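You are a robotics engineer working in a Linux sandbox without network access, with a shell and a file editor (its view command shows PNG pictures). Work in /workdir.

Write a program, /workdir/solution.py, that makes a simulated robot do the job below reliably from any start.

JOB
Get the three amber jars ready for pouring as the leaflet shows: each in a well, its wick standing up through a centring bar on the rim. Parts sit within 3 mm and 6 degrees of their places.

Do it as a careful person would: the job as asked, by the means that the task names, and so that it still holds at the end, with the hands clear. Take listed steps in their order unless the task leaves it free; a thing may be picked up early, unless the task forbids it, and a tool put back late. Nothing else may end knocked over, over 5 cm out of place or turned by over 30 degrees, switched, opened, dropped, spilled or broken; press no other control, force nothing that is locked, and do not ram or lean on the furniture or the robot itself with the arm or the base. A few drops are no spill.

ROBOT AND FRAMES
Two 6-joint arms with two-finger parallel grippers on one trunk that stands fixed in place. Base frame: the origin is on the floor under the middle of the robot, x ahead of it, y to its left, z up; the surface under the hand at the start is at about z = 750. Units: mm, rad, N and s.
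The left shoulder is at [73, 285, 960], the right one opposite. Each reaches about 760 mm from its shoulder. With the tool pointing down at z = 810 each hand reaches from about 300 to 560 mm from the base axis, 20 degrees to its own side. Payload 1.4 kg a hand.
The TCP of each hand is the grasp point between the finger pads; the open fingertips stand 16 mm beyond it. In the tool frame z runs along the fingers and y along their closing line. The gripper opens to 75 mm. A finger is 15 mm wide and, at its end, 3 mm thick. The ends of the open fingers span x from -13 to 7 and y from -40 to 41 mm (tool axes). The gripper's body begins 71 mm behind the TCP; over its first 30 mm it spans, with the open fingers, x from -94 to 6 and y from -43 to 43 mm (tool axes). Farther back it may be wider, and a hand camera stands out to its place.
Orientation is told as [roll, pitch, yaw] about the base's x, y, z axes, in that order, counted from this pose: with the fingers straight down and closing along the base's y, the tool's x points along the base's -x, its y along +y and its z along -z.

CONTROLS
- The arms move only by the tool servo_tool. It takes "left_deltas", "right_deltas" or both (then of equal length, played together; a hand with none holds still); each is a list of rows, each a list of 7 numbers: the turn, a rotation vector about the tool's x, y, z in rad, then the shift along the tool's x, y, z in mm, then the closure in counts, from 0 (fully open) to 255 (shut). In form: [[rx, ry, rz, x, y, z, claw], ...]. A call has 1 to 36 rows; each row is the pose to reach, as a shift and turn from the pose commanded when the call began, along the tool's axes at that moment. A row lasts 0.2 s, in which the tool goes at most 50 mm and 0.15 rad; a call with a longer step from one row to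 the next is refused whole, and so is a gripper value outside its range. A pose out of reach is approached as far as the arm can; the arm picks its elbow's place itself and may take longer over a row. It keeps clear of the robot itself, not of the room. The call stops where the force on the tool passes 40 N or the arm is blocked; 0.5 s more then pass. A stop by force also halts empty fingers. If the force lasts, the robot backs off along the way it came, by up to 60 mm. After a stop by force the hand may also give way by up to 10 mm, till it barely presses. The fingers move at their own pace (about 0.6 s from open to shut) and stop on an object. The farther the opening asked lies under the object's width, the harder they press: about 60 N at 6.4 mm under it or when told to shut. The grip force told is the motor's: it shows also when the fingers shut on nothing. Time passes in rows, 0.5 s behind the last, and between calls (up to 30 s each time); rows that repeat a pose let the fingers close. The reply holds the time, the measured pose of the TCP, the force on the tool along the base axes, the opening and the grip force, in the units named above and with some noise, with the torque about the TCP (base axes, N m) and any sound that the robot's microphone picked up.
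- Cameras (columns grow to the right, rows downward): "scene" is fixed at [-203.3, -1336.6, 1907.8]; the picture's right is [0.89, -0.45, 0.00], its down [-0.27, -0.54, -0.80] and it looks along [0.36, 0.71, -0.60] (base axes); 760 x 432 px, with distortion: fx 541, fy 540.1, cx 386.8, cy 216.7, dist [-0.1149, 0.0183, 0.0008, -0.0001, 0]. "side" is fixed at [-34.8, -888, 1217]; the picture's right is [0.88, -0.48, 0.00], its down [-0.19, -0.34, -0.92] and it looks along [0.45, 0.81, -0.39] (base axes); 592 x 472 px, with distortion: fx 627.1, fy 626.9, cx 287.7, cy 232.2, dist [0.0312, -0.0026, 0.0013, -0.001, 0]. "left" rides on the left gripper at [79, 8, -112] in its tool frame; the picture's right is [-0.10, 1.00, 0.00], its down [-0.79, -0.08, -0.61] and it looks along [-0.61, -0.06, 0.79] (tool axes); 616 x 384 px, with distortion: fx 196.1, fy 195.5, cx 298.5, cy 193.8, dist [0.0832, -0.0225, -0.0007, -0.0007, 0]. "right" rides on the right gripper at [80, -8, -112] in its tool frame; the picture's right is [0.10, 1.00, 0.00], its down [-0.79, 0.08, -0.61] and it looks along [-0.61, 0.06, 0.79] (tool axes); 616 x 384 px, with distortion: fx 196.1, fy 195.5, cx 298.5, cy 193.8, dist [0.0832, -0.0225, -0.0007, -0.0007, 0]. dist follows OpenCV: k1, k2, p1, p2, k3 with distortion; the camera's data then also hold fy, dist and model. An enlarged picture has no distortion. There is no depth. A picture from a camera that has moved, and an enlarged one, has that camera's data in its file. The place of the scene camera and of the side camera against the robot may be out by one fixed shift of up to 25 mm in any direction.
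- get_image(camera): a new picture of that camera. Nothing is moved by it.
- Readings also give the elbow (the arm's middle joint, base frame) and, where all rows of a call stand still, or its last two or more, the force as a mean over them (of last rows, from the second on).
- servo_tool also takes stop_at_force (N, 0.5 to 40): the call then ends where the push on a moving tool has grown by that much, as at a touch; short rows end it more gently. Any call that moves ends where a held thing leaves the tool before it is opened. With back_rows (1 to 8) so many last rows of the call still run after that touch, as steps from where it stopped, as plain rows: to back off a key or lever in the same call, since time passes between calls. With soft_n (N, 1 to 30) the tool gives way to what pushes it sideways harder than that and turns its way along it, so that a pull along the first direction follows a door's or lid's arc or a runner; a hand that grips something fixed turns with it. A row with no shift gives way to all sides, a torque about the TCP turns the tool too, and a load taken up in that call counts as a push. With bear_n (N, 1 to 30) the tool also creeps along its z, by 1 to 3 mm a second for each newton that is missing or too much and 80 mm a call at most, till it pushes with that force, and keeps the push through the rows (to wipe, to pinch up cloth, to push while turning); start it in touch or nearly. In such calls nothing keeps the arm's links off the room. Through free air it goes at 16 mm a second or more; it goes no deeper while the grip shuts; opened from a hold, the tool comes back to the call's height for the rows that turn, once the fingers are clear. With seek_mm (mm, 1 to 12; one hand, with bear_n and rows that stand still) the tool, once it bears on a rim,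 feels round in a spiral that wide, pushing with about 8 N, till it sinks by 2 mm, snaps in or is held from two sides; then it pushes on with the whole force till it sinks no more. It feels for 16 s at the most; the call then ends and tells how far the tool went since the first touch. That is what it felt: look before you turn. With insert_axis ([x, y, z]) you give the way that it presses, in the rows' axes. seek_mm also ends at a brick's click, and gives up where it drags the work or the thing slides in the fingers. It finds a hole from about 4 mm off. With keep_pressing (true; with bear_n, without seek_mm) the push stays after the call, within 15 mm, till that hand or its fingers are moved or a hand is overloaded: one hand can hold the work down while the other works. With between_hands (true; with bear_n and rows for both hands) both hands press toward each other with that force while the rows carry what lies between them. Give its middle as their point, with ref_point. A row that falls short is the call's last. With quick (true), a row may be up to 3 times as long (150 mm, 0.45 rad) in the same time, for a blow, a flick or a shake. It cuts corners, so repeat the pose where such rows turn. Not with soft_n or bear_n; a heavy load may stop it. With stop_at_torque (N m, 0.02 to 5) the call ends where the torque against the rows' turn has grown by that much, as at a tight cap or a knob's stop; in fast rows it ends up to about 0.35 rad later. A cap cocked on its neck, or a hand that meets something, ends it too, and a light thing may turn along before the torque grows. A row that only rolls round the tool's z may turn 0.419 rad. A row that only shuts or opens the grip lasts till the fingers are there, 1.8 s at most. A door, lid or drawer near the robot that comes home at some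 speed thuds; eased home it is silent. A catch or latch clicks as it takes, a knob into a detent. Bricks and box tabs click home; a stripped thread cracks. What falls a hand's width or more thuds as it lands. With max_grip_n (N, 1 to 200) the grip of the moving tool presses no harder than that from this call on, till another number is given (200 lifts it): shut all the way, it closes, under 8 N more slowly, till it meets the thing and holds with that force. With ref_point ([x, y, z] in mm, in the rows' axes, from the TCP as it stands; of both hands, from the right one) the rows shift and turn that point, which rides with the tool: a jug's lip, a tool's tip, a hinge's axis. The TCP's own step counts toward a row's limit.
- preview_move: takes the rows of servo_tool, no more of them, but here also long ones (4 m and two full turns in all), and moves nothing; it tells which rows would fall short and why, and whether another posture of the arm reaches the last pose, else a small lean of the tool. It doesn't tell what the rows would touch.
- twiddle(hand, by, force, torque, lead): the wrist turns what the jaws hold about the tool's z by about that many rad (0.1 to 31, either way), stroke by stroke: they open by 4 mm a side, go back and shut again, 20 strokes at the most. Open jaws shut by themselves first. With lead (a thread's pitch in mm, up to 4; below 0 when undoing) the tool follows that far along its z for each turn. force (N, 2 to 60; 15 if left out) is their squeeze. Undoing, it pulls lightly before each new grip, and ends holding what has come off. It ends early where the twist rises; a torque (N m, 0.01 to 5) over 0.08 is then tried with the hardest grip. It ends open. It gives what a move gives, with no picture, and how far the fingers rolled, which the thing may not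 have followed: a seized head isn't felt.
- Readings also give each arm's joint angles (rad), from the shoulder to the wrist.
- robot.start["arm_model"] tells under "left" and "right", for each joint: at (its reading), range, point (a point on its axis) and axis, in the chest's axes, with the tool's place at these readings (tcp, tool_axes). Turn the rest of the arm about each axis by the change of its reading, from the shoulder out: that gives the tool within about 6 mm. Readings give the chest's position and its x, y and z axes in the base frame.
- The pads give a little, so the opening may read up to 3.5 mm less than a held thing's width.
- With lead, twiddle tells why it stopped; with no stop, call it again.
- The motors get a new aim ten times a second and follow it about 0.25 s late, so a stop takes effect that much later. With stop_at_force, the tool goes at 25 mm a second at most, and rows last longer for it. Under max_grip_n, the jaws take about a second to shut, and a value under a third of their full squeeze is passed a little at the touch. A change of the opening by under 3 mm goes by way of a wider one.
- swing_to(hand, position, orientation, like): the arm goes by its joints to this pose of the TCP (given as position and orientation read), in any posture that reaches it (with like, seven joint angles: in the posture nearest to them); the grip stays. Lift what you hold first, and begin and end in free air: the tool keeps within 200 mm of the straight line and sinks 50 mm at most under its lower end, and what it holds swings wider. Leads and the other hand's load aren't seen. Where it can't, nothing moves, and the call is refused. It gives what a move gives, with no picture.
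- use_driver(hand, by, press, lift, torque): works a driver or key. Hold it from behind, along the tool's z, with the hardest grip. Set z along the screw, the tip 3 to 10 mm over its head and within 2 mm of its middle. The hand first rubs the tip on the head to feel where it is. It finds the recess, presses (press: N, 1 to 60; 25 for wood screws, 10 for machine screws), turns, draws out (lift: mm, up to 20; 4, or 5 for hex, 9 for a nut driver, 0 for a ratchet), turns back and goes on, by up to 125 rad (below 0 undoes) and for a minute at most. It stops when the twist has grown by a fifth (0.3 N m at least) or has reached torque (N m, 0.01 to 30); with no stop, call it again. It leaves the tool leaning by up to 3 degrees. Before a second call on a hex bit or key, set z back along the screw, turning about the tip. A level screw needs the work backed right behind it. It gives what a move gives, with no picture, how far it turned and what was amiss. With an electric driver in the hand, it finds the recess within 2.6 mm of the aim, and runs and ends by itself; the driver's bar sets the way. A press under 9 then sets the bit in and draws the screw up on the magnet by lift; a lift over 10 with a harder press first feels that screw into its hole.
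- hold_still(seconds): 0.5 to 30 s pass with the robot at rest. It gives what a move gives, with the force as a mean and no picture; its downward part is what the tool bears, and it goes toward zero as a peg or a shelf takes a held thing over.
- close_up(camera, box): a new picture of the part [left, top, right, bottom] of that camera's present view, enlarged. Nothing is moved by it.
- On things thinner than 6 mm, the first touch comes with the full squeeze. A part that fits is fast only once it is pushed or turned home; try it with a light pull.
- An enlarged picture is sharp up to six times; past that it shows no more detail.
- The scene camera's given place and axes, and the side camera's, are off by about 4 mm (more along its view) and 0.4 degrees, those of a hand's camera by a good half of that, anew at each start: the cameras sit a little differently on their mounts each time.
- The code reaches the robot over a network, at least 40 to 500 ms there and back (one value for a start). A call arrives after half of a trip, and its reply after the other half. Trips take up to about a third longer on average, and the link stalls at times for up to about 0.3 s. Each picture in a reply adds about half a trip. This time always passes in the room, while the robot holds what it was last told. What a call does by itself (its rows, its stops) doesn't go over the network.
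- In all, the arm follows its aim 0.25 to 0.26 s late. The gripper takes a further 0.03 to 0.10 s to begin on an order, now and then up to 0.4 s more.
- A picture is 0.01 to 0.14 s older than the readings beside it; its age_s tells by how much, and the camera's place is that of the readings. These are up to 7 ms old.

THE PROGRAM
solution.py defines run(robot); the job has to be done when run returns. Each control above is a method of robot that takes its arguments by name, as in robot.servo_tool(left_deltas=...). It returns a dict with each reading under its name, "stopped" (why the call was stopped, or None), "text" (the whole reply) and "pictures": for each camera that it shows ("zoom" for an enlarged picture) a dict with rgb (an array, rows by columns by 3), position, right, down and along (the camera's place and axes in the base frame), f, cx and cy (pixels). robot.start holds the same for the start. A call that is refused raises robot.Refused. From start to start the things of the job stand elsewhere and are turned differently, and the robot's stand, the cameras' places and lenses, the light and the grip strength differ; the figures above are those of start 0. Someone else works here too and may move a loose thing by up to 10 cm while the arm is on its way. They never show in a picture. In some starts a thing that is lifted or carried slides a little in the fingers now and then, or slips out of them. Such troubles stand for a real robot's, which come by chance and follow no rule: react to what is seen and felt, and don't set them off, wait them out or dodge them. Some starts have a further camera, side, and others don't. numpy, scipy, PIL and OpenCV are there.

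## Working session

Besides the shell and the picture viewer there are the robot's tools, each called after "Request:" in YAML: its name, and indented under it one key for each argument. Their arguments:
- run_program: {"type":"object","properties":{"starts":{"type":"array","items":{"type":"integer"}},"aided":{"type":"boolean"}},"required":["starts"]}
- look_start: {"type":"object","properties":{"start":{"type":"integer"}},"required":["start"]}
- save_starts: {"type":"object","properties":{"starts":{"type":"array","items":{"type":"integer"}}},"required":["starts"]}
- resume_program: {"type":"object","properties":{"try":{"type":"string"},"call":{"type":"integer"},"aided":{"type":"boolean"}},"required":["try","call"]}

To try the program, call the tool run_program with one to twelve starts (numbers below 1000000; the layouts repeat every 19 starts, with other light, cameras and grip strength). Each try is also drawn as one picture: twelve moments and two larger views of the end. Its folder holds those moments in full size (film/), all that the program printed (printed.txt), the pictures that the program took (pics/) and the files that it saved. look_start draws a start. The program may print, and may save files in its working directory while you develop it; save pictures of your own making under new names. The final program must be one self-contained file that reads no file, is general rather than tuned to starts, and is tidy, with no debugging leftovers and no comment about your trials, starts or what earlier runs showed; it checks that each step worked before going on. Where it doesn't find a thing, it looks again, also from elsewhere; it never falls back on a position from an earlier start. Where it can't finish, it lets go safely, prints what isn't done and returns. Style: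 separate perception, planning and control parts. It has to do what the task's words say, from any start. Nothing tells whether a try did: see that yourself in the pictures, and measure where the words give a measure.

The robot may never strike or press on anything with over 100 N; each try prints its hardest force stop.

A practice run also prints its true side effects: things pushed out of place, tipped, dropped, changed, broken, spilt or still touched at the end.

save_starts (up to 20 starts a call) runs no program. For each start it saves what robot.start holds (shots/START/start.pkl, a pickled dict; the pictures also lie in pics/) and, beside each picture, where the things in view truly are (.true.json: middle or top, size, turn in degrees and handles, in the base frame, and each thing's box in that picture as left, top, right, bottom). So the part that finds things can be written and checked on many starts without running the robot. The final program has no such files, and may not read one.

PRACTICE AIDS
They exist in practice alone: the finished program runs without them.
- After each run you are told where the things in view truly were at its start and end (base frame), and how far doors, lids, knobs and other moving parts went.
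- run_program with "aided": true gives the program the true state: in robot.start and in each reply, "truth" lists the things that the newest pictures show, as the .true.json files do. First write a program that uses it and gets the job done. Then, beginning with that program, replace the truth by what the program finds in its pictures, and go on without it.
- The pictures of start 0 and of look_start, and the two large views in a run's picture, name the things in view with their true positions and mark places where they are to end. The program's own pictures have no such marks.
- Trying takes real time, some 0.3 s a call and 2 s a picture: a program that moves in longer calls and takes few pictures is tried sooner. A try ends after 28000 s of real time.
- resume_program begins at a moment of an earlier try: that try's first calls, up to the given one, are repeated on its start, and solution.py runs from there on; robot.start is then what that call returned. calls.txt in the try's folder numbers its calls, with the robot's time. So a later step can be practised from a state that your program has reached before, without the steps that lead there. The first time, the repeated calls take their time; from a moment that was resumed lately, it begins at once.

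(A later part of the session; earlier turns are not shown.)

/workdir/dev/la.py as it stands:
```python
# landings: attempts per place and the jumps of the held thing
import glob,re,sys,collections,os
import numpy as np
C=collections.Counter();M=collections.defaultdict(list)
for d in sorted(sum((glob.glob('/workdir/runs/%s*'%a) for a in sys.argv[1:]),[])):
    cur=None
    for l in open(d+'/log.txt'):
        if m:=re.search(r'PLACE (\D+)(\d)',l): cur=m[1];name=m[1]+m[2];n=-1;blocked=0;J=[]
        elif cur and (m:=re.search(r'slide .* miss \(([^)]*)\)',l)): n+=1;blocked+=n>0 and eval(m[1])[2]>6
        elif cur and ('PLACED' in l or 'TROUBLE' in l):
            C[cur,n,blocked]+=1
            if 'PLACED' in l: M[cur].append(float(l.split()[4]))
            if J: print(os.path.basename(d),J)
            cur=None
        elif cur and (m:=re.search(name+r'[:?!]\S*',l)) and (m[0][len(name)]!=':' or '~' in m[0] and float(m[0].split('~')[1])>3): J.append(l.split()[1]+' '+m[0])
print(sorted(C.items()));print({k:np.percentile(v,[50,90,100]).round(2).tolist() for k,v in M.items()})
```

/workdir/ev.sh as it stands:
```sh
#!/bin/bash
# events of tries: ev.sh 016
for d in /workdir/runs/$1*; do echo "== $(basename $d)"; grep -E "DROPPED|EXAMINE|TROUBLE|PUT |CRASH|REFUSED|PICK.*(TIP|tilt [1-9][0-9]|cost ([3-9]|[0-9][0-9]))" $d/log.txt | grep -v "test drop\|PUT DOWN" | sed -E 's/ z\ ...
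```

Request:
run_program:
  starts: [86,87,88,89,90,91,92,93,94,95,96,97]

```text
start 86: the program ran to its end; ended at 530 s after 236 calls; force stops 0; side effects: none; picture: runs/023_start86/film.png
truly, at the start (base frame, mm): amber votive jar middle [394.0, 129.0, 779.0], turned 35.0 degrees; waxed votive wick middle [396.0, -351.0, 797.0], turned -60.0 degrees; teal centring bar middle [306.0, -54.0, 756.0], turned -121.0 degrees; amber votive jar middle [556.0, 197.0, 779.0], turned -10.0 degrees; waxed votive wick middle [448.0, -321.0, 797.0], turned -60.0 degrees; teal centring bar middle [287.0, -448.0, 756.0], turned -33.0 degrees; amber votive jar middle [458.0, 280.0, 779.0], turned -103.0 degrees; waxed votive wick middle [500.0, -291.0, 797.0], turned -60.0 degrees; teal centring bar middle [323.0, -185.0, 756.0], turned -135.0 degrees; cooling plate middle [415.0, -100.0, 762.0], turned -90.0 degrees; wick stand middle [448.0, -321.0, 755.0], turned -60.0 degrees; leaflet middle [650.0, -117.0, 883.0], turned -90.0 degrees
truly, at the end (base frame, mm): amber votive jar middle [416.0, -189.0, 791.0], turned -4.0 degrees; waxed votive wick middle [415.0, -189.0, 810.0], turned -33.0 degrees; teal centring bar middle [415.0, -13.0, 820.0], turned 180.0 degrees; amber votive jar middle [416.0, -101.0, 791.0], turned -50.0 degrees; waxed votive wick middle [415.0, -101.0, 810.0], turned -34.0 degrees; teal centring bar middle [416.0, -100.0, 820.0], turned 0.0 degrees; amber votive jar middle [415.0, -13.0, 791.0], turned -143.0 degrees; waxed votive wick middle [416.0, -12.0, 810.0], turned -23.0 degrees; teal centring bar middle [415.0, -189.0, 820.0], turned 180.0 degrees; wick stand middle [448.0, -321.0, 755.0], turned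 -60.0 degrees; cooling plate middle [415.0, -100.0, 762.0], turned -90.0 degrees; green plastic wax scraper middle [150.0, -730.0, 753.0], turned -85.0 degrees; blue dried flower middle [288.0, -754.0, 756.0], turned -161.0 degrees; blue dried flower middle [260.0, -755.0, 756.0], turned -150.0 degrees; blue dried flower middle [232.0, -755.0, 756.0], turned -132.0 degrees; yellow dried flower middle [402.0, -744.0, 756.0], turned -103.0 degrees

start 87: the program ran to its end; ended at 741 s after 296 calls; force stops 0; side effects: none; picture: runs/023_start87/film.png
truly, at the start (base frame, mm): amber votive jar middle [563.0, 28.0, 779.0], turned 87.0 degrees; waxed votive wick middle [510.0, -274.0, 797.0], turned -92.0 degrees; teal centring bar middle [348.0, 0.0, 756.0], turned 0.0 degrees; amber votive jar middle [543.0, 135.0, 779.0], turned -164.0 degrees; waxed votive wick middle [570.0, -277.0, 797.0], turned -92.0 degrees; teal centring bar middle [383.0, -276.0, 756.0], turned -137.0 degrees; amber votive jar middle [397.0, 237.0, 779.0], turned -92.0 degrees; waxed votive wick middle [630.0, -279.0, 797.0], turned -92.0 degrees; teal centring bar middle [354.0, -190.0, 756.0], turned 1.0 degrees; green plastic wax scraper middle [200.0, -680.0, 753.0], turned -85.0 degrees; blue dried flower middle [282.0, -705.0, 756.0], turned -132.0 degrees; blue dried flower middle [310.0, -705.0, 756.0], turned -150.0 degrees; yellow sponge middle [110.0, -680.0, 763.0]; blue dried flower middle [297.0, -720.0, 761.0], turned -172.0 degrees; blue dried flower middle [338.0, -704.0, 756.0], turned -161.0 degrees; blue dried flower middle [326.0, -720.0, 761.0], turned -163.0 degrees
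truly, at the end (base frame, mm): amber votive jar middle [464.0, -139.0, 791.0], turned 88.0 degrees; waxed votive wick middle [463.0, -139.0, 810.0], turned -85.0 degrees; teal centring bar middle [464.0, 38.0, 820.0], turned 0.0 degrees; amber votive jar middle [466.0, -50.0, 791.0], turned 166.0 degrees; waxed votive wick middle [465.0, -51.0, 810.0], turned -78.0 degrees; teal centring bar middle [464.0, -139.0, 820.0], turned -180.0 degrees; amber votive jar middle [465.0, 39.0, 791.0], turned -109.0 degrees; waxed votive wick middle [464.0, 38.0, 810.0], turned -69.0 degrees; teal centring bar middle [465.0, -50.0, 820.0], turned 0.0 degrees; green plastic wax scraper middle [200.0, -680.0, 753.0], turned -85.0 degrees; blue dried flower middle [282.0, -705.0, 756.0], turned -132.0 degrees; blue dried flower middle [310.0, -705.0, 756.0], turned -150.0 degrees; blue dried flower middle [338.0, -704.0, 756.0], turned -161.0 degrees; blue dried flower middle [297.0, -720.0, 761.0], turned -172.0 degrees; wick stand middle [571.0, -275.0, 755.0], turned -93.0 degrees; blue dried flower middle [326.0, -720.0, 761.0], turned -163.0 degrees
truly, parts that move: blue flower box lid turns from 0 (shut) to 115 (open) degrees: -0 at the start, -0 to -0 on the way, -0 at the end

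start 88: the program ran to its end; ended at 1071 s after 378 calls; force stops 0; side effects: none; picture: runs/023_start88/film.png
truly, at the start (base frame, mm): amber votive jar middle [453.0, 120.0, 779.0], turned 122.0 degrees; waxed votive wick middle [429.0, -208.0, 797.0], turned -110.0 degrees; teal centring bar middle [515.0, -439.0, 756.0], turned 39.0 degrees; amber votive jar middle [675.0, 117.0, 779.0], turned -135.0 degrees; waxed votive wick middle [485.0, -228.0, 797.0], turned -110.0 degrees; teal centring bar middle [665.0, -266.0, 756.0], turned 120.0 degrees; amber votive jar middle [433.0, 217.0, 779.0], turned -168.0 degrees; waxed votive wick middle [542.0, -248.0, 797.0], turned -110.0 degrees; teal centring bar middle [561.0, -324.0, 756.0], turned 138.0 degrees; yellow sponge middle [210.0, -630.0, 763.0]; cream jar candle middle [110.0, -615.0, 784.0], turned 180.0 degrees; green plastic wax scraper middle [300.0, -630.0, 753.0], turned -85.0 degrees; fragrance bottle cap middle [210.0, -770.0, 838.0], turned -100.0 degrees; pink jar candle middle [15.0, -630.0, 784.0], turned 180.0 degrees; blue dried flower middle [382.0, -655.0, 756.0], turned -132.0 degrees; empty candle jar middle [100.0, -715.0, 784.0], turned 180.0 degrees
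truly, at the end (base frame, mm): amber votive jar middle [564.0, 0.0, 791.0], turned 111.0 degrees; waxed votive wick middle [563.0, 87.0, 810.0], turned -87.0 degrees; teal centring bar middle [563.0, 87.0, 820.0], turned 0.0 degrees; amber votive jar middle [564.0, -90.0, 791.0], turned -135.0 degrees; waxed votive wick middle [564.0, -89.0, 810.0], turned -95.0 degrees; teal centring bar middle [563.0, 0.0, 820.0], turned -179.0 degrees; amber votive jar middle [564.0, 87.0, 791.0], turned -179.0 degrees; waxed votive wick middle [564.0, 0.0, 810.0], turned -78.0 degrees; teal centring bar middle [564.0, -90.0, 820.0], turned 180.0 degrees; green plastic wax scraper middle [300.0, -630.0, 753.0], turned -85.0 degrees; yellow sponge middle [210.0, -630.0, 763.0]; wick stand middle [486.0, -228.0, 755.0], turned -110.0 degrees; cream jar candle middle [110.0, -615.0, 784.0], turned 180.0 degrees; blue dried flower middle [382.0, -655.0, 756.0], turned -132.0 degrees; blue dried flower middle [410.0, -655.0, 756.0], turned -150.0 degrees; blue dried flower middle [397.0, -670.0, 761.0], turned -172.0 degrees

start 89: the program ran to its end; ended at 823 s after 333 calls; force stops 0; side effects: none; picture: runs/023_start89/film.png
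truly, at the start (base frame, mm): amber votive jar middle [451.0, 194.0, 779.0], turned -46.0 degrees; waxed votive wick middle [470.0, -296.0, 797.0], turned -84.0 degrees; teal centring bar middle [332.0, -422.0, 756.0], turned -21.0 degrees; amber votive jar middle [594.0, -58.0, 779.0], turned -101.0 degrees; waxed votive wick middle [530.0, -290.0, 797.0], turned -84.0 degrees; teal centring bar middle [298.0, -343.0, 756.0], turned 124.0 degrees; amber votive jar middle [538.0, 144.0, 779.0], turned -177.0 degrees; waxed votive wick middle [589.0, -284.0, 797.0], turned -84.0 degrees; teal centring bar middle [693.0, -411.0, 756.0], turned -117.0 degrees; cooling plate middle [465.0, -50.0, 762.0], turned -90.0 degrees; wick stand middle [530.0, -290.0, 755.0], turned -84.0 degrees
truly, at the end (base frame, mm): amber votive jar middle [465.0, 37.0, 791.0], turned -56.0 degrees; waxed votive wick middle [466.0, -138.0, 810.0], turned -70.0 degrees; teal centring bar middle [465.0, -50.0, 820.0], turned 0.0 degrees; amber votive jar middle [466.0, -139.0, 791.0], turned -101.0 degrees; waxed votive wick middle [466.0, -50.0, 810.0], turned -61.0 degrees; teal centring bar middle [466.0, -138.0, 820.0], turned 180.0 degrees; amber votive jar middle [466.0, -50.0, 791.0], turned 129.0 degrees; waxed votive wick middle [463.0, 35.0, 811.0], turned -51.0 degrees; teal centring bar middle [465.0, 37.0, 820.0], turned 180.0 degrees; wick stand middle [530.0, -290.0, 755.0], turned -85.0 degrees; green plastic wax scraper middle [200.0, -680.0, 753.0], turned -85.0 degrees; blue dried flower middle [282.0, -705.0, 756.0], turned -132.0 degrees; blue dried flower middle [310.0, -705.0, 756.0], turned -150.0 degrees; blue dried flower middle [338.0, -704.0, 756.0],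 turned -161.0 degrees; blue dried flower middle [297.0, -720.0, 761.0], turned -172.0 degrees; blue dried flower middle [326.0, -720.0, 761.0], turned -163.0 degrees

start 90: the program ran to its end; ended at 621 s after 264 calls; force stops 0; side effects: none; picture: runs/023_start90/film.png
truly, at the start (base frame, mm): amber votive jar middle [324.0, 145.0, 779.0], turned -129.0 degrees; waxed votive wick middle [430.0, -250.0, 797.0], turned -86.0 degrees; teal centring bar middle [429.0, -382.0, 756.0], turned -95.0 degrees; amber votive jar middle [567.0, 48.0, 779.0], turned -111.0 degrees; waxed votive wick middle [490.0, -246.0, 797.0], turned -86.0 degrees; teal centring bar middle [586.0, -472.0, 756.0], turned 42.0 degrees; amber votive jar middle [576.0, -165.0, 779.0], turned -142.0 degrees; waxed votive wick middle [550.0, -242.0, 797.0], turned -86.0 degrees; teal centring bar middle [505.0, -332.0, 756.0], turned 175.0 degrees; cooling plate middle [465.0, -50.0, 762.0], turned -90.0 degrees; wick stand middle [490.0, -246.0, 755.0], turned -86.0 degrees
truly, at the end (base frame, mm): amber votive jar middle [465.0, 37.0, 791.0], turned -129.0 degrees; waxed votive wick middle [464.0, -138.0, 810.0], turned -83.0 degrees; teal centring bar middle [465.0, -139.0, 820.0], turned 0.0 degrees; amber votive jar middle [465.0, -50.0, 791.0], turned -131.0 degrees; waxed votive wick middle [466.0, -50.0, 810.0], turned -75.0 degrees; teal centring bar middle [464.0, 37.0, 820.0], turned 0.0 degrees; amber votive jar middle [466.0, -138.0, 791.0], turned -141.0 degrees; waxed votive wick middle [465.0, 38.0, 810.0], turned -49.0 degrees; teal centring bar middle [465.0, -50.0, 820.0], turned -180.0 degrees; wick stand middle [491.0, -246.0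, 755.0], turned -86.0 degrees; green plastic wax scraper middle [200.0, -680.0, 753.0], turned -85.0 degrees; blue dried flower middle [282.0, -705.0, 756.0], turned -132.0 degrees; blue dried flower middle [310.0, -705.0, 756.0], turned -150.0 degrees; blue dried flower middle [338.0, -704.0, 756.0], turned -161.0 degrees; blue dried flower middle [297.0, -720.0, 761.0], turned -172.0 degrees; blue dried flower middle [326.0, -720.0, 761.0], turned -163.0 degrees

start 91: the program ran to its end; ended at 744 s after 288 calls; force stops 0; side effects: none; picture: runs/023_start91/film.png
truly, at the start (base frame, mm): amber votive jar middle [603.0, -39.0, 779.0], turned -118.0 degrees; waxed votive wick middle [527.0, -241.0, 797.0], turned -87.0 degrees; teal centring bar middle [529.0, -411.0, 756.0], turned 70.0 degrees; amber votive jar middle [325.0, 192.0, 779.0], turned -109.0 degrees; waxed votive wick middle [587.0, -238.0, 797.0], turned -87.0 degrees; teal centring bar middle [315.0, -414.0, 756.0], turned -86.0 degrees; amber votive jar middle [438.0, 263.0, 779.0], turned 99.0 degrees; waxed votive wick middle [647.0, -235.0, 797.0], turned -87.0 degrees; teal centring bar middle [378.0, -453.0, 756.0], turned 93.0 degrees; cooling plate middle [465.0, -50.0, 762.0], turned -90.0 degrees; wick stand middle [587.0, -238.0, 755.0], turned -87.0 degrees
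truly, at the end (base frame, mm): amber votive jar middle [465.0, -49.0, 791.0], turned -88.0 degrees; waxed votive wick middle [465.0, -139.0, 810.0], turned -79.0 degrees; teal centring bar middle [465.0, 37.0, 820.0], turned 0.0 degrees; amber votive jar middle [464.0, -138.0, 791.0], turned -144.0 degrees; waxed votive wick middle [465.0, -50.0, 810.0], turned -68.0 degrees; teal centring bar middle [465.0, -139.0, 820.0], turned 0.0 degrees; amber votive jar middle [465.0, 38.0, 791.0], turned 70.0 degrees; waxed votive wick middle [466.0, 38.0, 811.0], turned -61.0 degrees; teal centring bar middle [464.0, -50.0, 820.0], turned 180.0 degrees; green plastic wax scraper middle [200.0, -680.0, 753.0], turned -85.0 degrees; blue dried flower middle [282.0, -705.0, 756.0], turned -132.0 degrees; blue dried flower middle [310.0, -705.0, 756.0], turned -150.0 degrees; blue dried flower middle [338.0, -704.0, 756.0], turned -161.0 degrees; blue dried flower middle [297.0, -720.0, 761.0], turned -172.0 degrees; blue dried flower middle [326.0, -720.0, 761.0], turned -163.0 degrees; yellow sponge middle [110.0, -680.0, 763.0]

start 92: the program ran to its end; ended at 836 s after 315 calls; force stops 0; side effects: none; picture: runs/023_start92/film.png
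truly, at the start (base frame, mm): amber votive jar middle [484.0, 408.0, 779.0], turned 135.0 degrees; waxed votive wick middle [436.0, -248.0, 797.0], turned -59.0 degrees; teal centring bar middle [439.0, -412.0, 756.0], turned 178.0 degrees; amber votive jar middle [432.0, 133.0, 779.0], turned -114.0 degrees; waxed votive wick middle [487.0, -217.0, 797.0], turned -59.0 degrees; teal centring bar middle [606.0, -371.0, 756.0], turned -114.0 degrees; amber votive jar middle [549.0, 257.0, 779.0], turned 170.0 degrees; waxed votive wick middle [539.0, -186.0, 797.0], turned -59.0 degrees; teal centring bar middle [704.0, -383.0, 756.0], turned 25.0 degrees; yellow sponge middle [210.0, -630.0, 763.0]; green plastic wax scraper middle [300.0, -630.0, 753.0], turned -85.0 degrees; blue dried flower middle [382.0, -655.0, 756.0], turned -132.0 degrees; fragrance bottle cap middle [210.0, -770.0, 838.0], turned -100.0 degrees; blue dried flower middle [397.0, -670.0, 761.0], turned -172.0 degrees; blue dried flower middle [410.0, -655.0, 756.0], turned -150.0 degrees; blue dried flower middle [382.0, -685.0, 756.0], turned -142.0 degrees
truly, at the end (base frame, mm): amber votive jar middle [564.0, 88.0, 791.0], turned 105.0 degrees; waxed votive wick middle [563.0, 89.0, 811.0], turned -20.0 degrees; teal centring bar middle [564.0, 88.0, 820.0], turned 180.0 degrees; amber votive jar middle [564.0, -88.0, 791.0], turned -144.0 degrees; waxed votive wick middle [565.0, -88.0, 810.0], turned -50.0 degrees; teal centring bar middle [564.0, -88.0, 820.0], turned -180.0 degrees; amber votive jar middle [565.0, 0.0, 791.0], turned 140.0 degrees; waxed votive wick middle [565.0, 0.0, 810.0], turned -38.0 degrees; teal centring bar middle [565.0, -1.0, 820.0], turned 0.0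 degrees; green plastic wax scraper middle [300.0, -630.0, 753.0], turned -85.0 degrees; yellow sponge middle [210.0, -630.0, 763.0]; cream jar candle middle [110.0, -615.0, 784.0], turned 180.0 degrees; blue dried flower middle [382.0, -655.0, 756.0], turned -132.0 degrees; wick stand middle [489.0, -217.0, 755.0], turned -59.0 degrees; blue dried flower middle [410.0, -655.0, 756.0], turned -150.0 degrees; blue dried flower middle [397.0, -670.0, 761.0], turned -172.0 degrees
truly, parts that move: blue flower box lid turns from 0 (shut) to 115 (open) degrees: -0 at the start, -0 to -0 on the way, -0 at the end

start 93: the program ran to its end; ended at 553 s after 238 calls; force stops 0; side effects: none; picture: runs/023_start93/film.png
truly, at the start (base frame, mm): amber votive jar middle [539.0, 135.0, 779.0], turned 79.0 degrees; waxed votive wick middle [480.0, -226.0, 797.0], turned -97.0 degrees; teal centring bar middle [593.0, -369.0, 756.0], turned -62.0 degrees; amber votive jar middle [580.0, -103.0, 779.0], turned -135.0 degrees; waxed votive wick middle [539.0, -234.0, 797.0], turned -97.0 degrees; teal centring bar middle [355.0, -297.0, 756.0], turned -96.0 degrees; amber votive jar middle [591.0, 244.0, 779.0], turned -86.0 degrees; waxed votive wick middle [599.0, -241.0, 797.0], turned -97.0 degrees; teal centring bar middle [505.0, -442.0, 756.0], turned 41.0 degrees; cooling plate middle [465.0, -50.0, 762.0], turned -90.0 degrees; wick stand middle [539.0, -234.0, 755.0], turned -97.0 degrees
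truly, at the end (base frame, mm): amber votive jar middle [465.0, 38.0, 791.0], turned 69.0 degrees; waxed votive wick middle [466.0, -138.0, 810.0], turned -84.0 degrees; teal centring bar middle [464.0, 38.0, 820.0], turned 0.0 degrees; amber votive jar middle [466.0, -138.0, 791.0], turned -135.0 degrees; waxed votive wick middle [465.0, -51.0, 810.0], turned -74.0 degrees; teal centring bar middle [465.0, -137.0, 820.0], turned -180.0 degrees; amber votive jar middle [464.0, -50.0, 791.0], turned -126.0 degrees; waxed votive wick middle [465.0, 39.0, 811.0], turned -62.0 degrees; teal centring bar middle [464.0, -50.0, 820.0], turned 0.0 degrees; wick stand middle [539.0, -235.0, 755.0], turned -97.0 degrees; green plastic wax scraper middle [200.0, -680.0, 753.0], turned -85.0 degrees; blue dried flower middle [282.0, -705.0, 756.0], turned -132.0 degrees; blue dried flower middle [310.0, -705.0, 756.0], turned -150.0 degrees; blue dried flower middle [338.0, -704.0, 756.0], turned -161.0 degrees; blue dried flower middle [297.0, -720.0, 761.0], turned -172.0 degrees; blue dried flower middle [326.0, -720.0, 761.0], turned -163.0 degrees

start 94: the program ran to its end; ended at 617 s after 267 calls; force stops 0; side effects: none; picture: runs/023_start94/film.png
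truly, at the start (base frame, mm): amber votive jar middle [547.0, 197.0, 779.0], turned 17.0 degrees; waxed votive wick middle [458.0, -232.0, 797.0], turned -89.0 degrees; teal centring bar middle [335.0, -282.0, 756.0], turned -144.0 degrees; amber votive jar middle [331.0, 163.0, 779.0], turned -161.0 degrees; waxed votive wick middle [518.0, -231.0, 797.0], turned -89.0 degrees; teal centring bar middle [328.0, -365.0, 756.0], turned -127.0 degrees; amber votive jar middle [579.0, 9.0, 779.0], turned 7.0 degrees; waxed votive wick middle [578.0, -231.0, 797.0], turned -89.0 degrees; teal centring bar middle [470.0, -312.0, 756.0], turned -143.0 degrees; cooling plate middle [465.0, -50.0, 762.0], turned -90.0 degrees; wick stand middle [518.0, -231.0, 755.0], turned -89.0 degrees
truly, at the end (base frame, mm): amber votive jar middle [465.0, 38.0, 791.0], turned 0.0 degrees; waxed votive wick middle [465.0, -139.0, 810.0], turned -88.0 degrees; teal centring bar middle [465.0, -50.0, 820.0], turned 180.0 degrees; amber votive jar middle [465.0, -139.0, 791.0], turned 147.0 degrees; waxed votive wick middle [465.0, -51.0, 810.0], turned -74.0 degrees; teal centring bar middle [466.0, -138.0, 820.0], turned -180.0 degrees; amber votive jar middle [466.0, -50.0, 791.0], turned -3.0 degrees; waxed votive wick middle [465.0, 37.0, 810.0], turned -73.0 degrees; teal centring bar middle [464.0, 37.0, 820.0], turned 180.0 degrees; wick stand middle [518.0, -231.0, 755.0], turned -89.0 degrees; green plastic wax scraper middle [200.0, -680.0, 753.0], turned -85.0 degrees; blue dried flower middle [282.0, -705.0, 756.0], turned -132.0 degrees; blue dried flower middle [310.0, -705.0, 756.0], turned -150.0 degrees; blue dried flower middle [338.0, -704.0, 756.0], turned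 -161.0 degrees; blue dried flower middle [297.0, -720.0, 761.0], turned -172.0 degrees; blue dried flower middle [326.0, -720.0, 761.0], turned -163.0 degrees

start 95: the program ran to its end; ended at 704 s after 279 calls; force stops 0; side effects: none; picture: runs/023_start95/film.png
truly, at the start (base frame, mm): amber votive jar middle [487.0, 158.0, 779.0], turned 60.0 degrees; waxed votive wick middle [298.0, -349.0, 797.0], turned -70.0 degrees; teal centring bar middle [288.0, -217.0, 756.0], turned 103.0 degrees; amber votive jar middle [324.0, 129.0, 779.0], turned 97.0 degrees; waxed votive wick middle [355.0, -329.0, 797.0], turned -70.0 degrees; teal centring bar middle [561.0, -119.0, 756.0], turned 56.0 degrees; amber votive jar middle [576.0, 215.0, 779.0], turned -39.0 degrees; waxed votive wick middle [411.0, -308.0, 797.0], turned -70.0 degrees; teal centring bar middle [461.0, -478.0, 756.0], turned -15.0 degrees; wick stand middle [355.0, -329.0, 755.0], turned -70.0 degrees; cooling plate middle [415.0, -100.0, 762.0], turned -90.0 degrees; leaflet middle [740.0, -168.0, 883.0], turned -85.0 degrees
truly, at the end (base frame, mm): amber votive jar middle [415.0, -13.0, 791.0], turned 39.0 degrees; waxed votive wick middle [414.0, -189.0, 810.0], turned -13.0 degrees; teal centring bar middle [415.0, -13.0, 820.0], turned 179.0 degrees; amber votive jar middle [415.0, -189.0, 791.0], turned 57.0 degrees; waxed votive wick middle [415.0, -101.0, 810.0], turned -34.0 degrees; teal centring bar middle [415.0, -100.0, 820.0], turned 0.0 degrees; amber votive jar middle [415.0, -100.0, 791.0], turned -79.0 degrees; waxed votive wick middle [415.0, -13.0, 810.0], turned -30.0 degrees; teal centring bar middle [415.0, -189.0, 820.0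], turned 0.0 degrees; wick stand middle [355.0, -329.0, 755.0], turned -70.0 degrees; cooling plate middle [415.0, -100.0, 762.0], turned -90.0 degrees; green plastic wax scraper middle [150.0, -730.0, 753.0], turned -85.0 degrees; blue dried flower middle [288.0, -754.0, 756.0], turned -161.0 degrees; blue dried flower middle [260.0, -755.0, 756.0], turned -150.0 degrees; blue dried flower middle [232.0, -755.0, 756.0], turned -132.0 degrees; yellow dried flower middle [402.0, -744.0, 756.0], turned -103.0 degrees

start 96: the program ran to its end; ended at 661 s after 276 calls; force stops 0; side effects: none; picture: runs/023_start96/film.png
truly, at the start (base frame, mm): amber votive jar middle [415.0, 240.0, 779.0], turned -153.0 degrees; waxed votive wick middle [456.0, -312.0, 797.0], turned -78.0 degrees; teal centring bar middle [643.0, -124.0, 756.0], turned -24.0 degrees; amber votive jar middle [564.0, 276.0, 779.0], turned 87.0 degrees; waxed votive wick middle [514.0, -300.0, 797.0], turned -78.0 degrees; teal centring bar middle [391.0, -95.0, 756.0], turned 139.0 degrees; amber votive jar middle [625.0, 158.0, 779.0], turned 141.0 degrees; waxed votive wick middle [573.0, -287.0, 797.0], turned -78.0 degrees; teal centring bar middle [475.0, -221.0, 756.0], turned 169.0 degrees; green plastic wax scraper middle [250.0, -680.0, 753.0], turned -85.0 degrees; yellow sponge middle [160.0, -680.0, 763.0]; blue dried flower middle [332.0, -705.0, 756.0], turned -132.0 degrees; blue dried flower middle [360.0, -705.0, 756.0], turned -150.0 degrees; blue dried flower middle [347.0, -720.0, 761.0], turned -172.0 degrees; blue dried flower middle [388.0, -704.0, 756.0], turned -161.0 degrees; blue flower box lid middle [358.0, -750.0, 792.0], turned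 to -0.0 degrees (shut 0.0, open 115.0)
truly, at the end (base frame, mm): amber votive jar middle [515.0, 38.0, 791.0], turned -173.0 degrees; waxed votive wick middle [514.0, -139.0, 810.0], turned -55.0 degrees; teal centring bar middle [514.0, -49.0, 820.0], turned 0.0 degrees; amber votive jar middle [514.0, -50.0, 791.0], turned 47.0 degrees; waxed votive wick middle [513.0, -50.0, 810.0], turned -46.0 degrees; teal centring bar middle [515.0, 37.0, 820.0], turned 179.0 degrees; amber votive jar middle [516.0, -139.0, 791.0], turned 101.0 degrees; waxed votive wick middle [515.0, 37.0, 810.0], turned -37.0 degrees; teal centring bar middle [515.0, -139.0, 820.0], turned 179.0 degrees; wick stand middle [514.0, -300.0, 755.0], turned -78.0 degrees; green plastic wax scraper middle [250.0, -680.0, 753.0], turned -85.0 degrees; yellow sponge middle [160.0, -680.0, 763.0]; blue dried flower middle [332.0, -705.0, 756.0], turned -132.0 degrees; blue dried flower middle [360.0, -705.0, 756.0], turned -150.0 degrees; blue dried flower middle [388.0, -704.0, 756.0], turned -161.0 degrees; blue dried flower middle [347.0, -720.0, 761.0], turned -172.0 degrees
truly, parts that move: blue flower box lid turns from 0 (shut) to 115 (open) degrees: -0 at the start, -0 to -0 on the way, -0 at the end

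start 97: the program ran to its end; ended at 736 s after 263 calls; force stops 0; side effects: none; picture: runs/023_start97/film.png
truly, at the start (base frame, mm): amber votive jar middle [504.0, 225.0, 779.0], turned -95.0 degrees; waxed votive wick middle [359.0, -318.0, 797.0], turned -78.0 degrees; teal centring bar middle [279.0, -31.0, 756.0], turned -5.0 degrees; amber votive jar middle [535.0, -20.0, 779.0], turned 52.0 degrees; waxed votive wick middle [417.0, -305.0, 797.0], turned -78.0 degrees; teal centring bar middle [431.0, -458.0, 756.0], turned -46.0 degrees; amber votive jar middle [350.0, 166.0, 779.0], turned -6.0 degrees; waxed votive wick middle [476.0, -293.0, 797.0], turned -78.0 degrees; teal centring bar middle [283.0, -345.0, 756.0], turned -96.0 degrees; wick stand middle [417.0, -305.0, 755.0], turned -78.0 degrees; cooling plate middle [415.0, -100.0, 762.0], turned -90.0 degrees; leaflet middle [711.0, -124.0, 883.0], turned -90.0 degrees
truly, at the end (base frame, mm): amber votive jar middle [416.0, -101.0, 791.0], turned -135.0 degrees; waxed votive wick middle [415.0, -188.0, 810.0], turned -48.0 degrees; teal centring bar middle [415.0, -189.0, 820.0], turned 0.0 degrees; amber votive jar middle [415.0, -189.0, 791.0], turned 42.0 degrees; waxed votive wick middle [416.0, -101.0, 810.0], turned -42.0 degrees; teal centring bar middle [414.0, -12.0, 820.0], turned 0.0 degrees; amber votive jar middle [415.0, -11.0, 791.0], turned -23.0 degrees; waxed votive wick middle [415.0, -12.0, 810.0], turned -33.0 degrees; teal centring bar middle [416.0, -100.0, 820.0], turned 0.0 degrees; wick stand middle [418.0, -306.0, 755.0], turned -78.0 degrees; cooling plate middle [415.0, -100.0, 762.0], turned -90.0 degrees; green plastic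 wax scraper middle [150.0, -730.0, 753.0], turned -85.0 degrees; blue dried flower middle [288.0, -754.0, 756.0], turned -161.0 degrees; blue dried flower middle [260.0, -755.0, 756.0], turned -150.0 degrees; blue dried flower middle [232.0, -755.0, 756.0], turned -132.0 degrees; yellow dried flower middle [402.0, -744.0, 756.0], turned -103.0 degrees
truly, parts that move: yellow flower box lid turns from 0 (shut) to 115 (open) degrees: -0 at the start, -0 to -0 on the way, -0 at the end; blue flower box lid turns from 0 (shut) to 115 (open) degrees: -0 at the start, -0 to -0 on the way, -0 at the end
```

```bash
cd /workdir; W=130 ./ev.sh 023; cd dev; python acc.py 023; python la.py 023 | tail -20
```

```text
== 023_start86
== 023_start87
 66 143 TROUBLE the jar has been moved
 67 147 EXAMINE jar2 left (564.1,26.8,760) 4
 69 150 EXAMINED loose tilt 0 
== 023_start88
 55 128 TROUBLE the right arm stopped: stopped in row 9 (right hand): the held thing left the tool; the commanded pose is now the 
 57 133 EXAMINE jar1 right (492.7,100.5,760) 4
 68 152 EXAMINED loose tilt 0 
239 659 TROUBLE the centring bar has been moved
320 891 PUT bar1 (402,21,750)
== 023_start89
 53 104 TROUBLE the left arm stopped: stopped in row 10 (left hand): the held thing left the tool; the commanded pose is now the m
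 55 108 EXAMINE jar1 left (533.8,90.5,760) 4
 65 122 EXAMINED loose tilt 0 
297 730 PICK bar1 right (690.5,-411.5,749.9) tilt 0 cost 4 lean 45 open 64 
== 023_start90
== 023_start91
 22 51 TROUBLE the jar has been moved
== 023_start92
274 723 PUT bar2 (402,21,750)
286 764 TROUBLE the centring bar has been moved
== 023_start93
== 023_start94
== 023_start95
== 023_start96
 36 78 PUT bar1 (402,21,750)
== 023_start97
jar left 24
   held       [ 1.5  -1.02  0.41] [0.63 0.5 ] top [2.73 2.66 2.59 2.56 2.45]
   release    [-0.76  0.55 -0.31] [0.31 0.2 ] top [1.46 1.35 1.27 1.24 1.24]
   end-after  [-0.29  0.39  0.4 ] [0.44 0.21] top [1.84 1.16 1.06 0.86 0.73]
   end        [ 0.45 -0.08  0.49] [0.64 0.58] top [1.75 1.45 1.31 1.28 1.24]
   well       [ 0.45 -0.08  0.49] [0.64 0.58] top [1.75 1.45 1.31 1.28 1.24]
jar right 12
   held       [1.99 0.67 0.48] [0.44 0.64] top [2.67 2.65 2.65 2.44 2.39]
   release    [-0.95 -0.46 -0.35] [0.29 0.13] top [1.76 1.32 1.26 1.09 1.05]
   end-after  [-0.62 -0.43  0.28] [0.67 0.28] top [2.38 2.22 0.72 0.68 0.55]
   end        [ 0.41 -0.22  0.41] [0.72 0.58] top [1.42 1.31 1.3  1.26 1.09]
   well       [ 0.41 -0.22  0.41] [0.72 0.58] top [1.42 1.31 1.3  1.26 1.09]
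wick left 2
   held       [ 0.63 -0.2   0.85] [0.16 0.23] top [0.79 0.64]
   release    [-1.61  0.72 -0.96] [0.77 0.38] top [2.62 0.91]
   end-after  [-0.69 -0.2  -0.14] [0.4  0.04] top [1.1  0.37]
   end        [-1.68  0.32 -0.25] [0.21 0.58] top [2.09 1.49]
   well       [-1.91  0.41  7.3 ] [0.06 0.79] top [2.31 1.89]
wick right 36
   held       [ 0.31 -0.02  0.76] [0.47 0.45] top [1.37 1.32 1.3  1.   1.  ]
   release    [-0.3  -0.17 -0.75] [0.75 0.47] top [4.07 3.13 1.01 0.8  0.71]
   end-after  [-0.19 -0.13 -0.11] [0.67 0.35] top [3.36 2.25 1.18 0.98 0.61]
   end        [-0.18 -0.32 -0.1 ] [0.58 0.59] top [2.62 1.66 1.48 1.34 1.13]
   well       [ 0.09 -0.38  7.36] [0.68 0.71] top [2.73 2.04 1.67 1.31 1.21]
bar left 5
   held       [ 0.37 -0.58  1.91] [0.28 0.28] top [1.34 0.65 0.61 0.59 0.48]
   release    [-0.92  0.17 -2.1 ] [0.2  0.06] top [1.15 1.07 1.05 0.81 0.63]
   end-after  [ 0.19 -0.02 -0.16] [0.16 0.05] top [0.39 0.35 0.19 0.09 0.03]
   end        [-0.36 -0.43 -0.35] [0.29 0.29] top [0.92 0.91 0.62 0.54 0.25]
   well       [-0.21 -0.4  52.19] [0.62 0.44] top [1.34 1.1  0.79 0.49 0.19]
bar right 31
   held       [ 0.66 -0.14  1.15] [0.47 0.5 ] top [1.47 1.47 1.45 1.41 1.34]
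   release    [-0.92 -0.09 -1.31] [0.55 0.17] top [2.43 1.79 1.61 1.6  1.57]
   end-after  [ 0.25 -0.04 -0.12] [0.13 0.13] top [0.62 0.55 0.51 0.46 0.41]
   end        [-0.   -0.27 -0.28] [0.48 0.52] top [1.54 1.42 1.05 1.01 0.88]
   well       [ 0.35 -0.34 52.17] [0.75 0.66] top [2.21 1.68 1.66 1.63 1.63]
023_start88 ['pic36 jar1:25/76/76e6~5.0']
023_start92 ['pic68 wick0:75/88~3.8']
023_start94 ['pic47 wick0:100e6~3.7']
023_start96 ['pic42 jar1?:52/52/51', 'pic43 jar1?:54/49/54', 'pic44 jar1?:49/50/50', 'pic45 jar1?:40/32/47e5']
[(('bar', 1, 0), 30), (('bar', 2, 0), 4), (('bar', 4, 0), 2), (('jar', -1, 0), 2), (('jar', 1, 0), 36), (('wick', 1, 0), 23), (('wick', 2, 0), 6), (('wick', 3, 0), 6), (('wick', 4, 0), 3)]
{'jar': [0.41, 0.57, 0.62], 'wick': [0.24, 0.46, 1.22], 'bar': [0.22, 0.32, 0.44]}
```

```bash
cd /workdir; grep -n -E "PICK|PLACE|TROUBLE|LET|INSPECT" runs/023_start89/log.txt | cut -c1-170; echo; head -c 1500 dev/acc.py; cat ctx.sh ev.sh
```

```text
11: 20   38 PICK jar0 left (452.3,192.6,750.0) tilt 0 cost 0.8 lean 20 q [ 0.3  0.5  2.   0.3  1.6 -0.1] open 75 
22: 30   60 PLACE jar0 on plate (-88.0,0.0,12.0)
32: 41   82   PLACED jar0 0.46 (0.9,1.0,0.1,-0.1,0.0,-0.0) 
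33: 41   82 PICK jar1 left (538.7,142.1,750.0) tilt 0 cost 0.9 lean 25 q [ 0.3  0.8  1.6  0.3  1.6 -0. ] open 75 
44: 52  100 PLACE jar1 on plate (0.0,0.0,12.0)
46: 53  104 TROUBLE the left arm stopped: stopped in row 10 (left hand): the held thing left the tool; the commanded pose is now the measured one
57: 66  135 PICK jar2 right (594.9,-60.5,750.0) tilt 0 cost 1.1 lean 35 q [0.4 1.  1.1 0.4 1.6 0. ] open 75 
70: 80  167 PLACE jar2 on plate (88.0,0.0,12.0)
80: 93  200   PLACED jar2 0.44 (0.1,1.3,0.2,-0.1,0.0,0.0) 
81: 94  208 PICK jar1 left (528.7,105.6,750.1) tilt 0 cost 0.9 lean 20 q [0.4 0.8 1.4 0.5 1.7 0.2] open 75 
92:104  226 PLACE jar1 on plate (0.0,0.0,12.0)
102:115  250   PLACED jar1 0.34 (-0.2,1.0,0.1,-0.2,-0.1,-0.0) 
103:116  260 PICK wick0 right (470.8,-297.7,756.0) tilt 0 cost 0.7 lean 20 q [ 0.   0.5  1.8  0.5  1.6 -0.1] open 30 
116:131  299 PLACE wick0 on jar2 (-0.1,-0.5,7.0)
134:152  349   PLACED wick0 0.23 (-0.3,0.6,0.0,-0.1,0.0,0.0) 
135:152  349 PICK wick1 right (529.1,-291.2,756.0) tilt 0 cost 0.7 lean 25 q [ 0.   0.7  1.6  0.5  1.6 -0.1] open 30 
146:165  381 PLACE wick1 on jar1 (0.3,-0.5,7.0)
166:193  465   PLACED wick1 0.31 (0.0,0.9,0.0,-0.1,0.1,0.0) 
167:193  465 PICK wick2 right (588.4,-285.3,755.8) tilt 0 cost 0.8 lean 30 q [ 0.   0.8  1.3  0.5  1.6 -0.1] open 30 
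180:208  505 PLACE wick2 on jar0 (-0.3,-0.4,7.0)
202:239  593   PLACED wick2 0.72 (1.9,-1.0,-0.1,0.1,0.1,0.0) 
207:244  602 PICK bar0 right (332.9,-425.0,750.1) tilt 0 cost 0.8 lean 15 q [-0.4  0.4  2.3  0.2  1.6 -0.1] open 44 
218:255  622 PLACE bar0 on jar1 (0.3,-0.5,52.0)
232:273  675   PLACED bar0 0.21 (0.0,-0.6,-0.1,0.0,0.0,-0.1) 
233:273  675 PICK bar2 right (298.3,-344.8,750.1) tilt 0 cost 1.1 lean 10 q [-0.2  0.3  2.5  0.3  1.7  0.7] open 44 
244:284  695 PLACE bar2 on jar2 (-0.2,-0.6,52.0)
256:297  730   PLACED bar2 0.23 (0.7,0.1,-0.1,0.0,0.0,-0.2) 
257:297  730 PICK bar1 right (690.5,-411.5,749.9) tilt 0 cost 4.0 lean 45 q [-0.2  1.3  0.8  0.4  1.2 -0.4] open 64 
268:308  750 PLACE bar1 on jar0 (-0.3,-0.4,52.0)
282:325  799   PLACED bar1 0.30 (-0.2,-0.9,-0.2,0.0,-0.0,-0.3) 

from snap import *
import re
from multiprocessing import Pool
def one(name):
    L=open('/workdir/runs/%s/log.txt'%name).read().split('\n');R=Run(name);pics=[];out=[]
    for l in L:
        m=re.search(r'pic(\d+) f',l)
        if m: pics.append(int(m[1]))
        m=re.search(r'PLACED (\w+?)(\d) ',l)
        if m:
            k,i=m[1],int(m[2]);row=dict(run=name,k=k,i=i)
            for tag,p in (('held',pics[-2]),('after',pics[-1])):
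                w,v,T=R.get(p);w.watch(v);t=getattr(w,k+'s')[i]
                s=min(w.seats(t.shape),key=lambda s:apart(s.pose,t.pose));row[tag]=(t.pose-s.pose)[:3,3];row[tag+'tilt']=t.pose[:2,2]
                if tag=='held': row['side']=v.camera;row['tool']=w.hands[v.camera].pose
            out.append(row)
    w,v,T=R.get(R.n);w.watch(v)
    for row in out:
        t=getattr(w,row['k']+'s')[row['i']]
        if t.status!=PLACED: row['end']=None;continue
        s=min(w.seats(t.shape),key=lambda s:apart(s.pose,t.pose));row['end']=(t.pose-s.pose)[:3,3]
        s=min(w.seats(JAR),key=lambda s:apart(s.pose,t.pose));row['well']=(t.pose-s.pose)[:3,3];row['pos']=t.pose[:3,3]
    return out
if __name__=='__main__':
    names=[os.path.basename(d) for b in sys.argv[1:] for d in sorted(glob.glob('/workdir/runs/%s_*'%b))]
    rows=sum(Pool(2).map(one,names),[]);pickle.dump(rows,open('/tmp/acc.pkl','wb'))
    np.set_printoptions(precision=2)
    for k in('jar','wick','bar'):
        for side in SIDES:
            r=[x for x in rows if x['k']==k and x['#!/bin/bash
# ctx.sh run before after [nth]
f=/workdir/runs/$1/log.txt; n=$(grep -n TROUBLE $f | sed -n "${4:-1}p" | cut -d: -f1); sed -n "$((n-$2)),$((n+$3))p" $f | cut -c1-${W:-170}
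#!/bin/bash
# events of tries: ev.sh 016
for d in /workdir/runs/$1*; do echo "== $(basename $d)"; grep -E "DROPPED|EXAMINE|TROUBLE|PUT |CRASH|REFUSED|PICK.*(TIP|tilt [1-9][0-9]|cost ([3-9]|[0-9][0-9]))" $d/log.txt | grep -v "test drop\|PUT DOWN" | sed -E 's/ z\[[^]]*\] yaw.*//; s/\.0\b//g; s/ q \[.*\]//; s/DROPPED (\w+) est\([^)]*\)/DROPPED \1/; s/ +/ /g' | cut -c1-${W:-130}; done
```

```bash
cd /workdir; cat src/h_arm.py
```

```text
# ======================================================================================
# Control: one arm with its gripper and camera
# ======================================================================================


class Trouble(Exception):
    """A step has not worked out."""


class DeadEnd(Trouble):
    """A step has not worked out in this posture of the arm."""


class Arm:
    """Drives a soft arm, whose joints stick until the command leads them by their drag."""

    DRAG = np.array([4.7, 3.0, 8.8, 7.5, 6.8, 6.0]) * 1e-3
    SHOULDER = np.eye(6)[1]
    SHOULDER_DRAG_PER_MM, SHOULDER_HEAD_START = 2.45e-5, 0.006
    STIFFNESS = np.array([80.0, 80.0, 80.0, 10.0, 10.0, 10.0]) * 1e3
    UNBALANCED_WEIGHT = 0.25
    MOST_LAG = 20.0
    ROCKING = np.repeat(np.linspace(1.4, 0.4, 10) * (-1) ** np.arange(1, 11), 2)
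    MOST_ROWS = 36
    FINGER_BOX = [114, 10, 484, 240]

    def __init__(self, robot, world, side):
        self.robot, self.world, self.side = robot, world, side
        self.hand = world.hands[side]
        self.forward = self.hand.kinematics.forward
        self.command = self.hand.joints
        self.command_known = False
        self.claw = 0.0

    @property
    def load(self):
        return next((thing for thing in self.world.known() if thing.parent is self.hand), None)

    def swing(self, joints):
        """Goes through free air to an absolute pose, which makes the command known."""
        tool = self.forward(joints)
        angles = Rotation.from_matrix((tool @ FINGERS_DOWN)[:3, :3]).as_euler("xyz")
        reply = self.robot.swing_to(hand=self.side, position=tool[:3, 3].tolist(),
                                    orientation=angles.tolist(),
                                    like=np.insert(joints, 2, 0.0).tolist())
        self.command_known = True
        self._take_in(reply, joints)

    def travel(self, waypoints):
        """Passes through joint waypoints, more slowly with a load."""
        corners = np.array([self.hand.joints, *waypoints])
        fine = np.vstack([*np.linspace(corners[:-1], corners[1:], 6, False, axis=1), corners[-1:]])
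        self._follow(self._paced(fine, 14.0 if self.load else 24.0))

    def slide(self, tool, pace=6.0):
        """Moves the true tool in a straight line; pace is the most mm in a row."""
        self._follow(self._paced(self._line(tool), pace))

    def lift(self, height, pace=6.0):
        """Rises straight up; the shoulder goes first, lest the tool scrape along."""
        top = shift(z=height) @ self.hand.links_at(self.hand.joints)[2]
        path = np.vstack([[self.hand.joints] * 2, self._paced(self._line(top), pace)])
        self._follow(path - self.SHOULDER_HEAD_START * self.SHOULDER)

    def settle(self, tool, tolerance):
        """Moves there and rocks the command ever less, which leaves the joints on their marks."""
        trim = np.zeros(6)
        for _ in range(4):
            path = self._paced(self._line(tool), 12.0)
            self._follow(path + trim, self.ROCKING)
            if apart(self.hand.pose, tool) < tolerance:
                break
            trim += 0.4 * (path[-1] - self.hand.joints)

    def open(self, opening):
        self.claw = float(np.clip(255 * (1 - opening / WIDEST_OPENING), 0, 255))
        if abs(opening - self.hand.opening) > 1.5:
            self._play([self.command] * 2)

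    def shut(self, force):
        self.claw = 255.0
        self._play([self.command] * 4, max_grip_n=force)

    def look(self, box=None):
        if box is None:
            picture = self.robot.get_image(camera=self.side)["pictures"][self.side]
        else:
            picture = self.robot.close_up(camera=self.side, box=box)["pictures"]["zoom"]
        return self.world.view(self.side, picture)

    def look_at(self, points):
        """A close-up that takes in some points of the base frame."""
        lens = self.robot.start["pictures"][self.side]
        whole = np.array(np.shape(lens["rgb"])[1::-1])
        seen = carry(invert(self.hand.camera.pose), points)
        pixels = lens["f"] * seen[:, :2] / np.maximum(seen[:, 2:], 1) + [lens["cx"], lens["cy"]]
        low, high = np.clip([pixels.min(axis=0) - 8, pixels.max(axis=0) + 8], 0, whole)
        size = whole * np.clip(np.max((high - low) / whole), 0.36, 0.6)
        corner = np.clip((low + high - size) / 2, 0, whole - size)
        return self.look([int(value) for value in (*corner, *(corner + size))])

    def _line(self, tool):
        start = self.hand.links_at(self.hand.joints)[2]
        step = to_step(invert(start) @ tool)
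        return self.hand.joints_for(start @ [to_pose(part) for part in np.linspace(0, step, 9)])

    def _paced(self, path, pace):
        """One posture on a path for each row, so that the move starts and ends gently."""
        tools = self.forward(path)
        steps = np.array([to_step(step) for step in invert(tools[:-1]) @ tools[1:]])
        lengths = np.max(np.linalg.norm(steps.reshape(-1, 2, 3), axis=2) * [1, 200], axis=1)
        covered = np.r_[0, np.cumsum(lengths + 1e-6)]
        time = np.linspace(0, 1, 2 + int(1.25 * covered[-1] / pace))[1:]
        marks = covered[-1] * (time + 3 * time ** 2 - 2 * time ** 3) / 2
        return np.transpose([np.interp(marks, covered, angles) for angles in path.T])

    def _sag(self, joints):
        """How far each joint yields to the weight at the tool."""
        heights = self.forward(joints + np.vstack([np.zeros(6), 1e-4 * np.eye(6)]))[:, 2, 3]
        weight = self.UNBALANCED_WEIGHT + (self.load.shape.weight if self.load else 0.0)
        return weight * (heights[0] - heights[1:]) / 1e-4 / self.STIFFNESS

    def _drag(self, joints):
        reach = apart(self.forward(joints), shift(*self.hand.kinematics.base))
        return self.DRAG + self.SHOULDER_DRAG_PER_MM * reach * self.SHOULDER

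    def _follow(self, path, rocking=()):
        """Runs the command ahead of a path by the drag of each joint that has to move."""
        commands, sense, turning_point = [], np.zeros(6), self.hand.joints
        drag = self._drag(path[-1])
        for joints in path:
            way = joints - turning_point
            moving = (np.abs(way) > 0.001) | (sense * way > 0)
            sense = np.where(moving, np.sign(way), sense)
            turning_point = np.where(moving, joints, turning_point)
            commands.append(joints + sense * drag)
        commands += commands[-1:] * 2 + [path[-1] + k * drag for k in (*rocking, 0)]
        easing = np.linspace(self.command, commands[0], 2 + int(self._lag() / 20))[1:-1]
        self._play([*easing, *(command - self._sag(command) for command in commands)])
        if self._lag() > self.MOST_LAG:
            raise DeadEnd(f"something holds the {self.side} hand back")

    def _lag(self):
        due, read = self.forward([self.command + self._sag(self.command), self.hand.joints])
        return np.linalg.norm((due - read)[:3, 3])

    def _play(self, commands, **options):
        """Sends commands as rows, in calls that stay short of half a turn."""
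        while commands:
            poses = invert(self.forward(self.command)) @ self.forward(commands[:self.MOST_ROWS])
            rows = []
            for step in map(to_step, poses):
                rows.append([*step[3:].tolist(), *step[:3].tolist(), self.claw])
                if np.linalg.norm(step[3:]) > 2.5:
                    break
            reply = self.robot.servo_tool(**{self.side + "_deltas": rows}, **options)
            self._take_in(reply, commands[len(rows) - 1])
            commands = commands[len(rows):]

    def _take_in(self, reply, command):
        self.hand.feel(reply)
        self.command = command
        if reply["stopped"] or "short by" in reply["text"]:
            self.command, self.command_known = self.hand.joints, False
            raise DeadEnd(f"the {self.side} arm stopped: {reply['stopped'] or 'out of reach'}")
```

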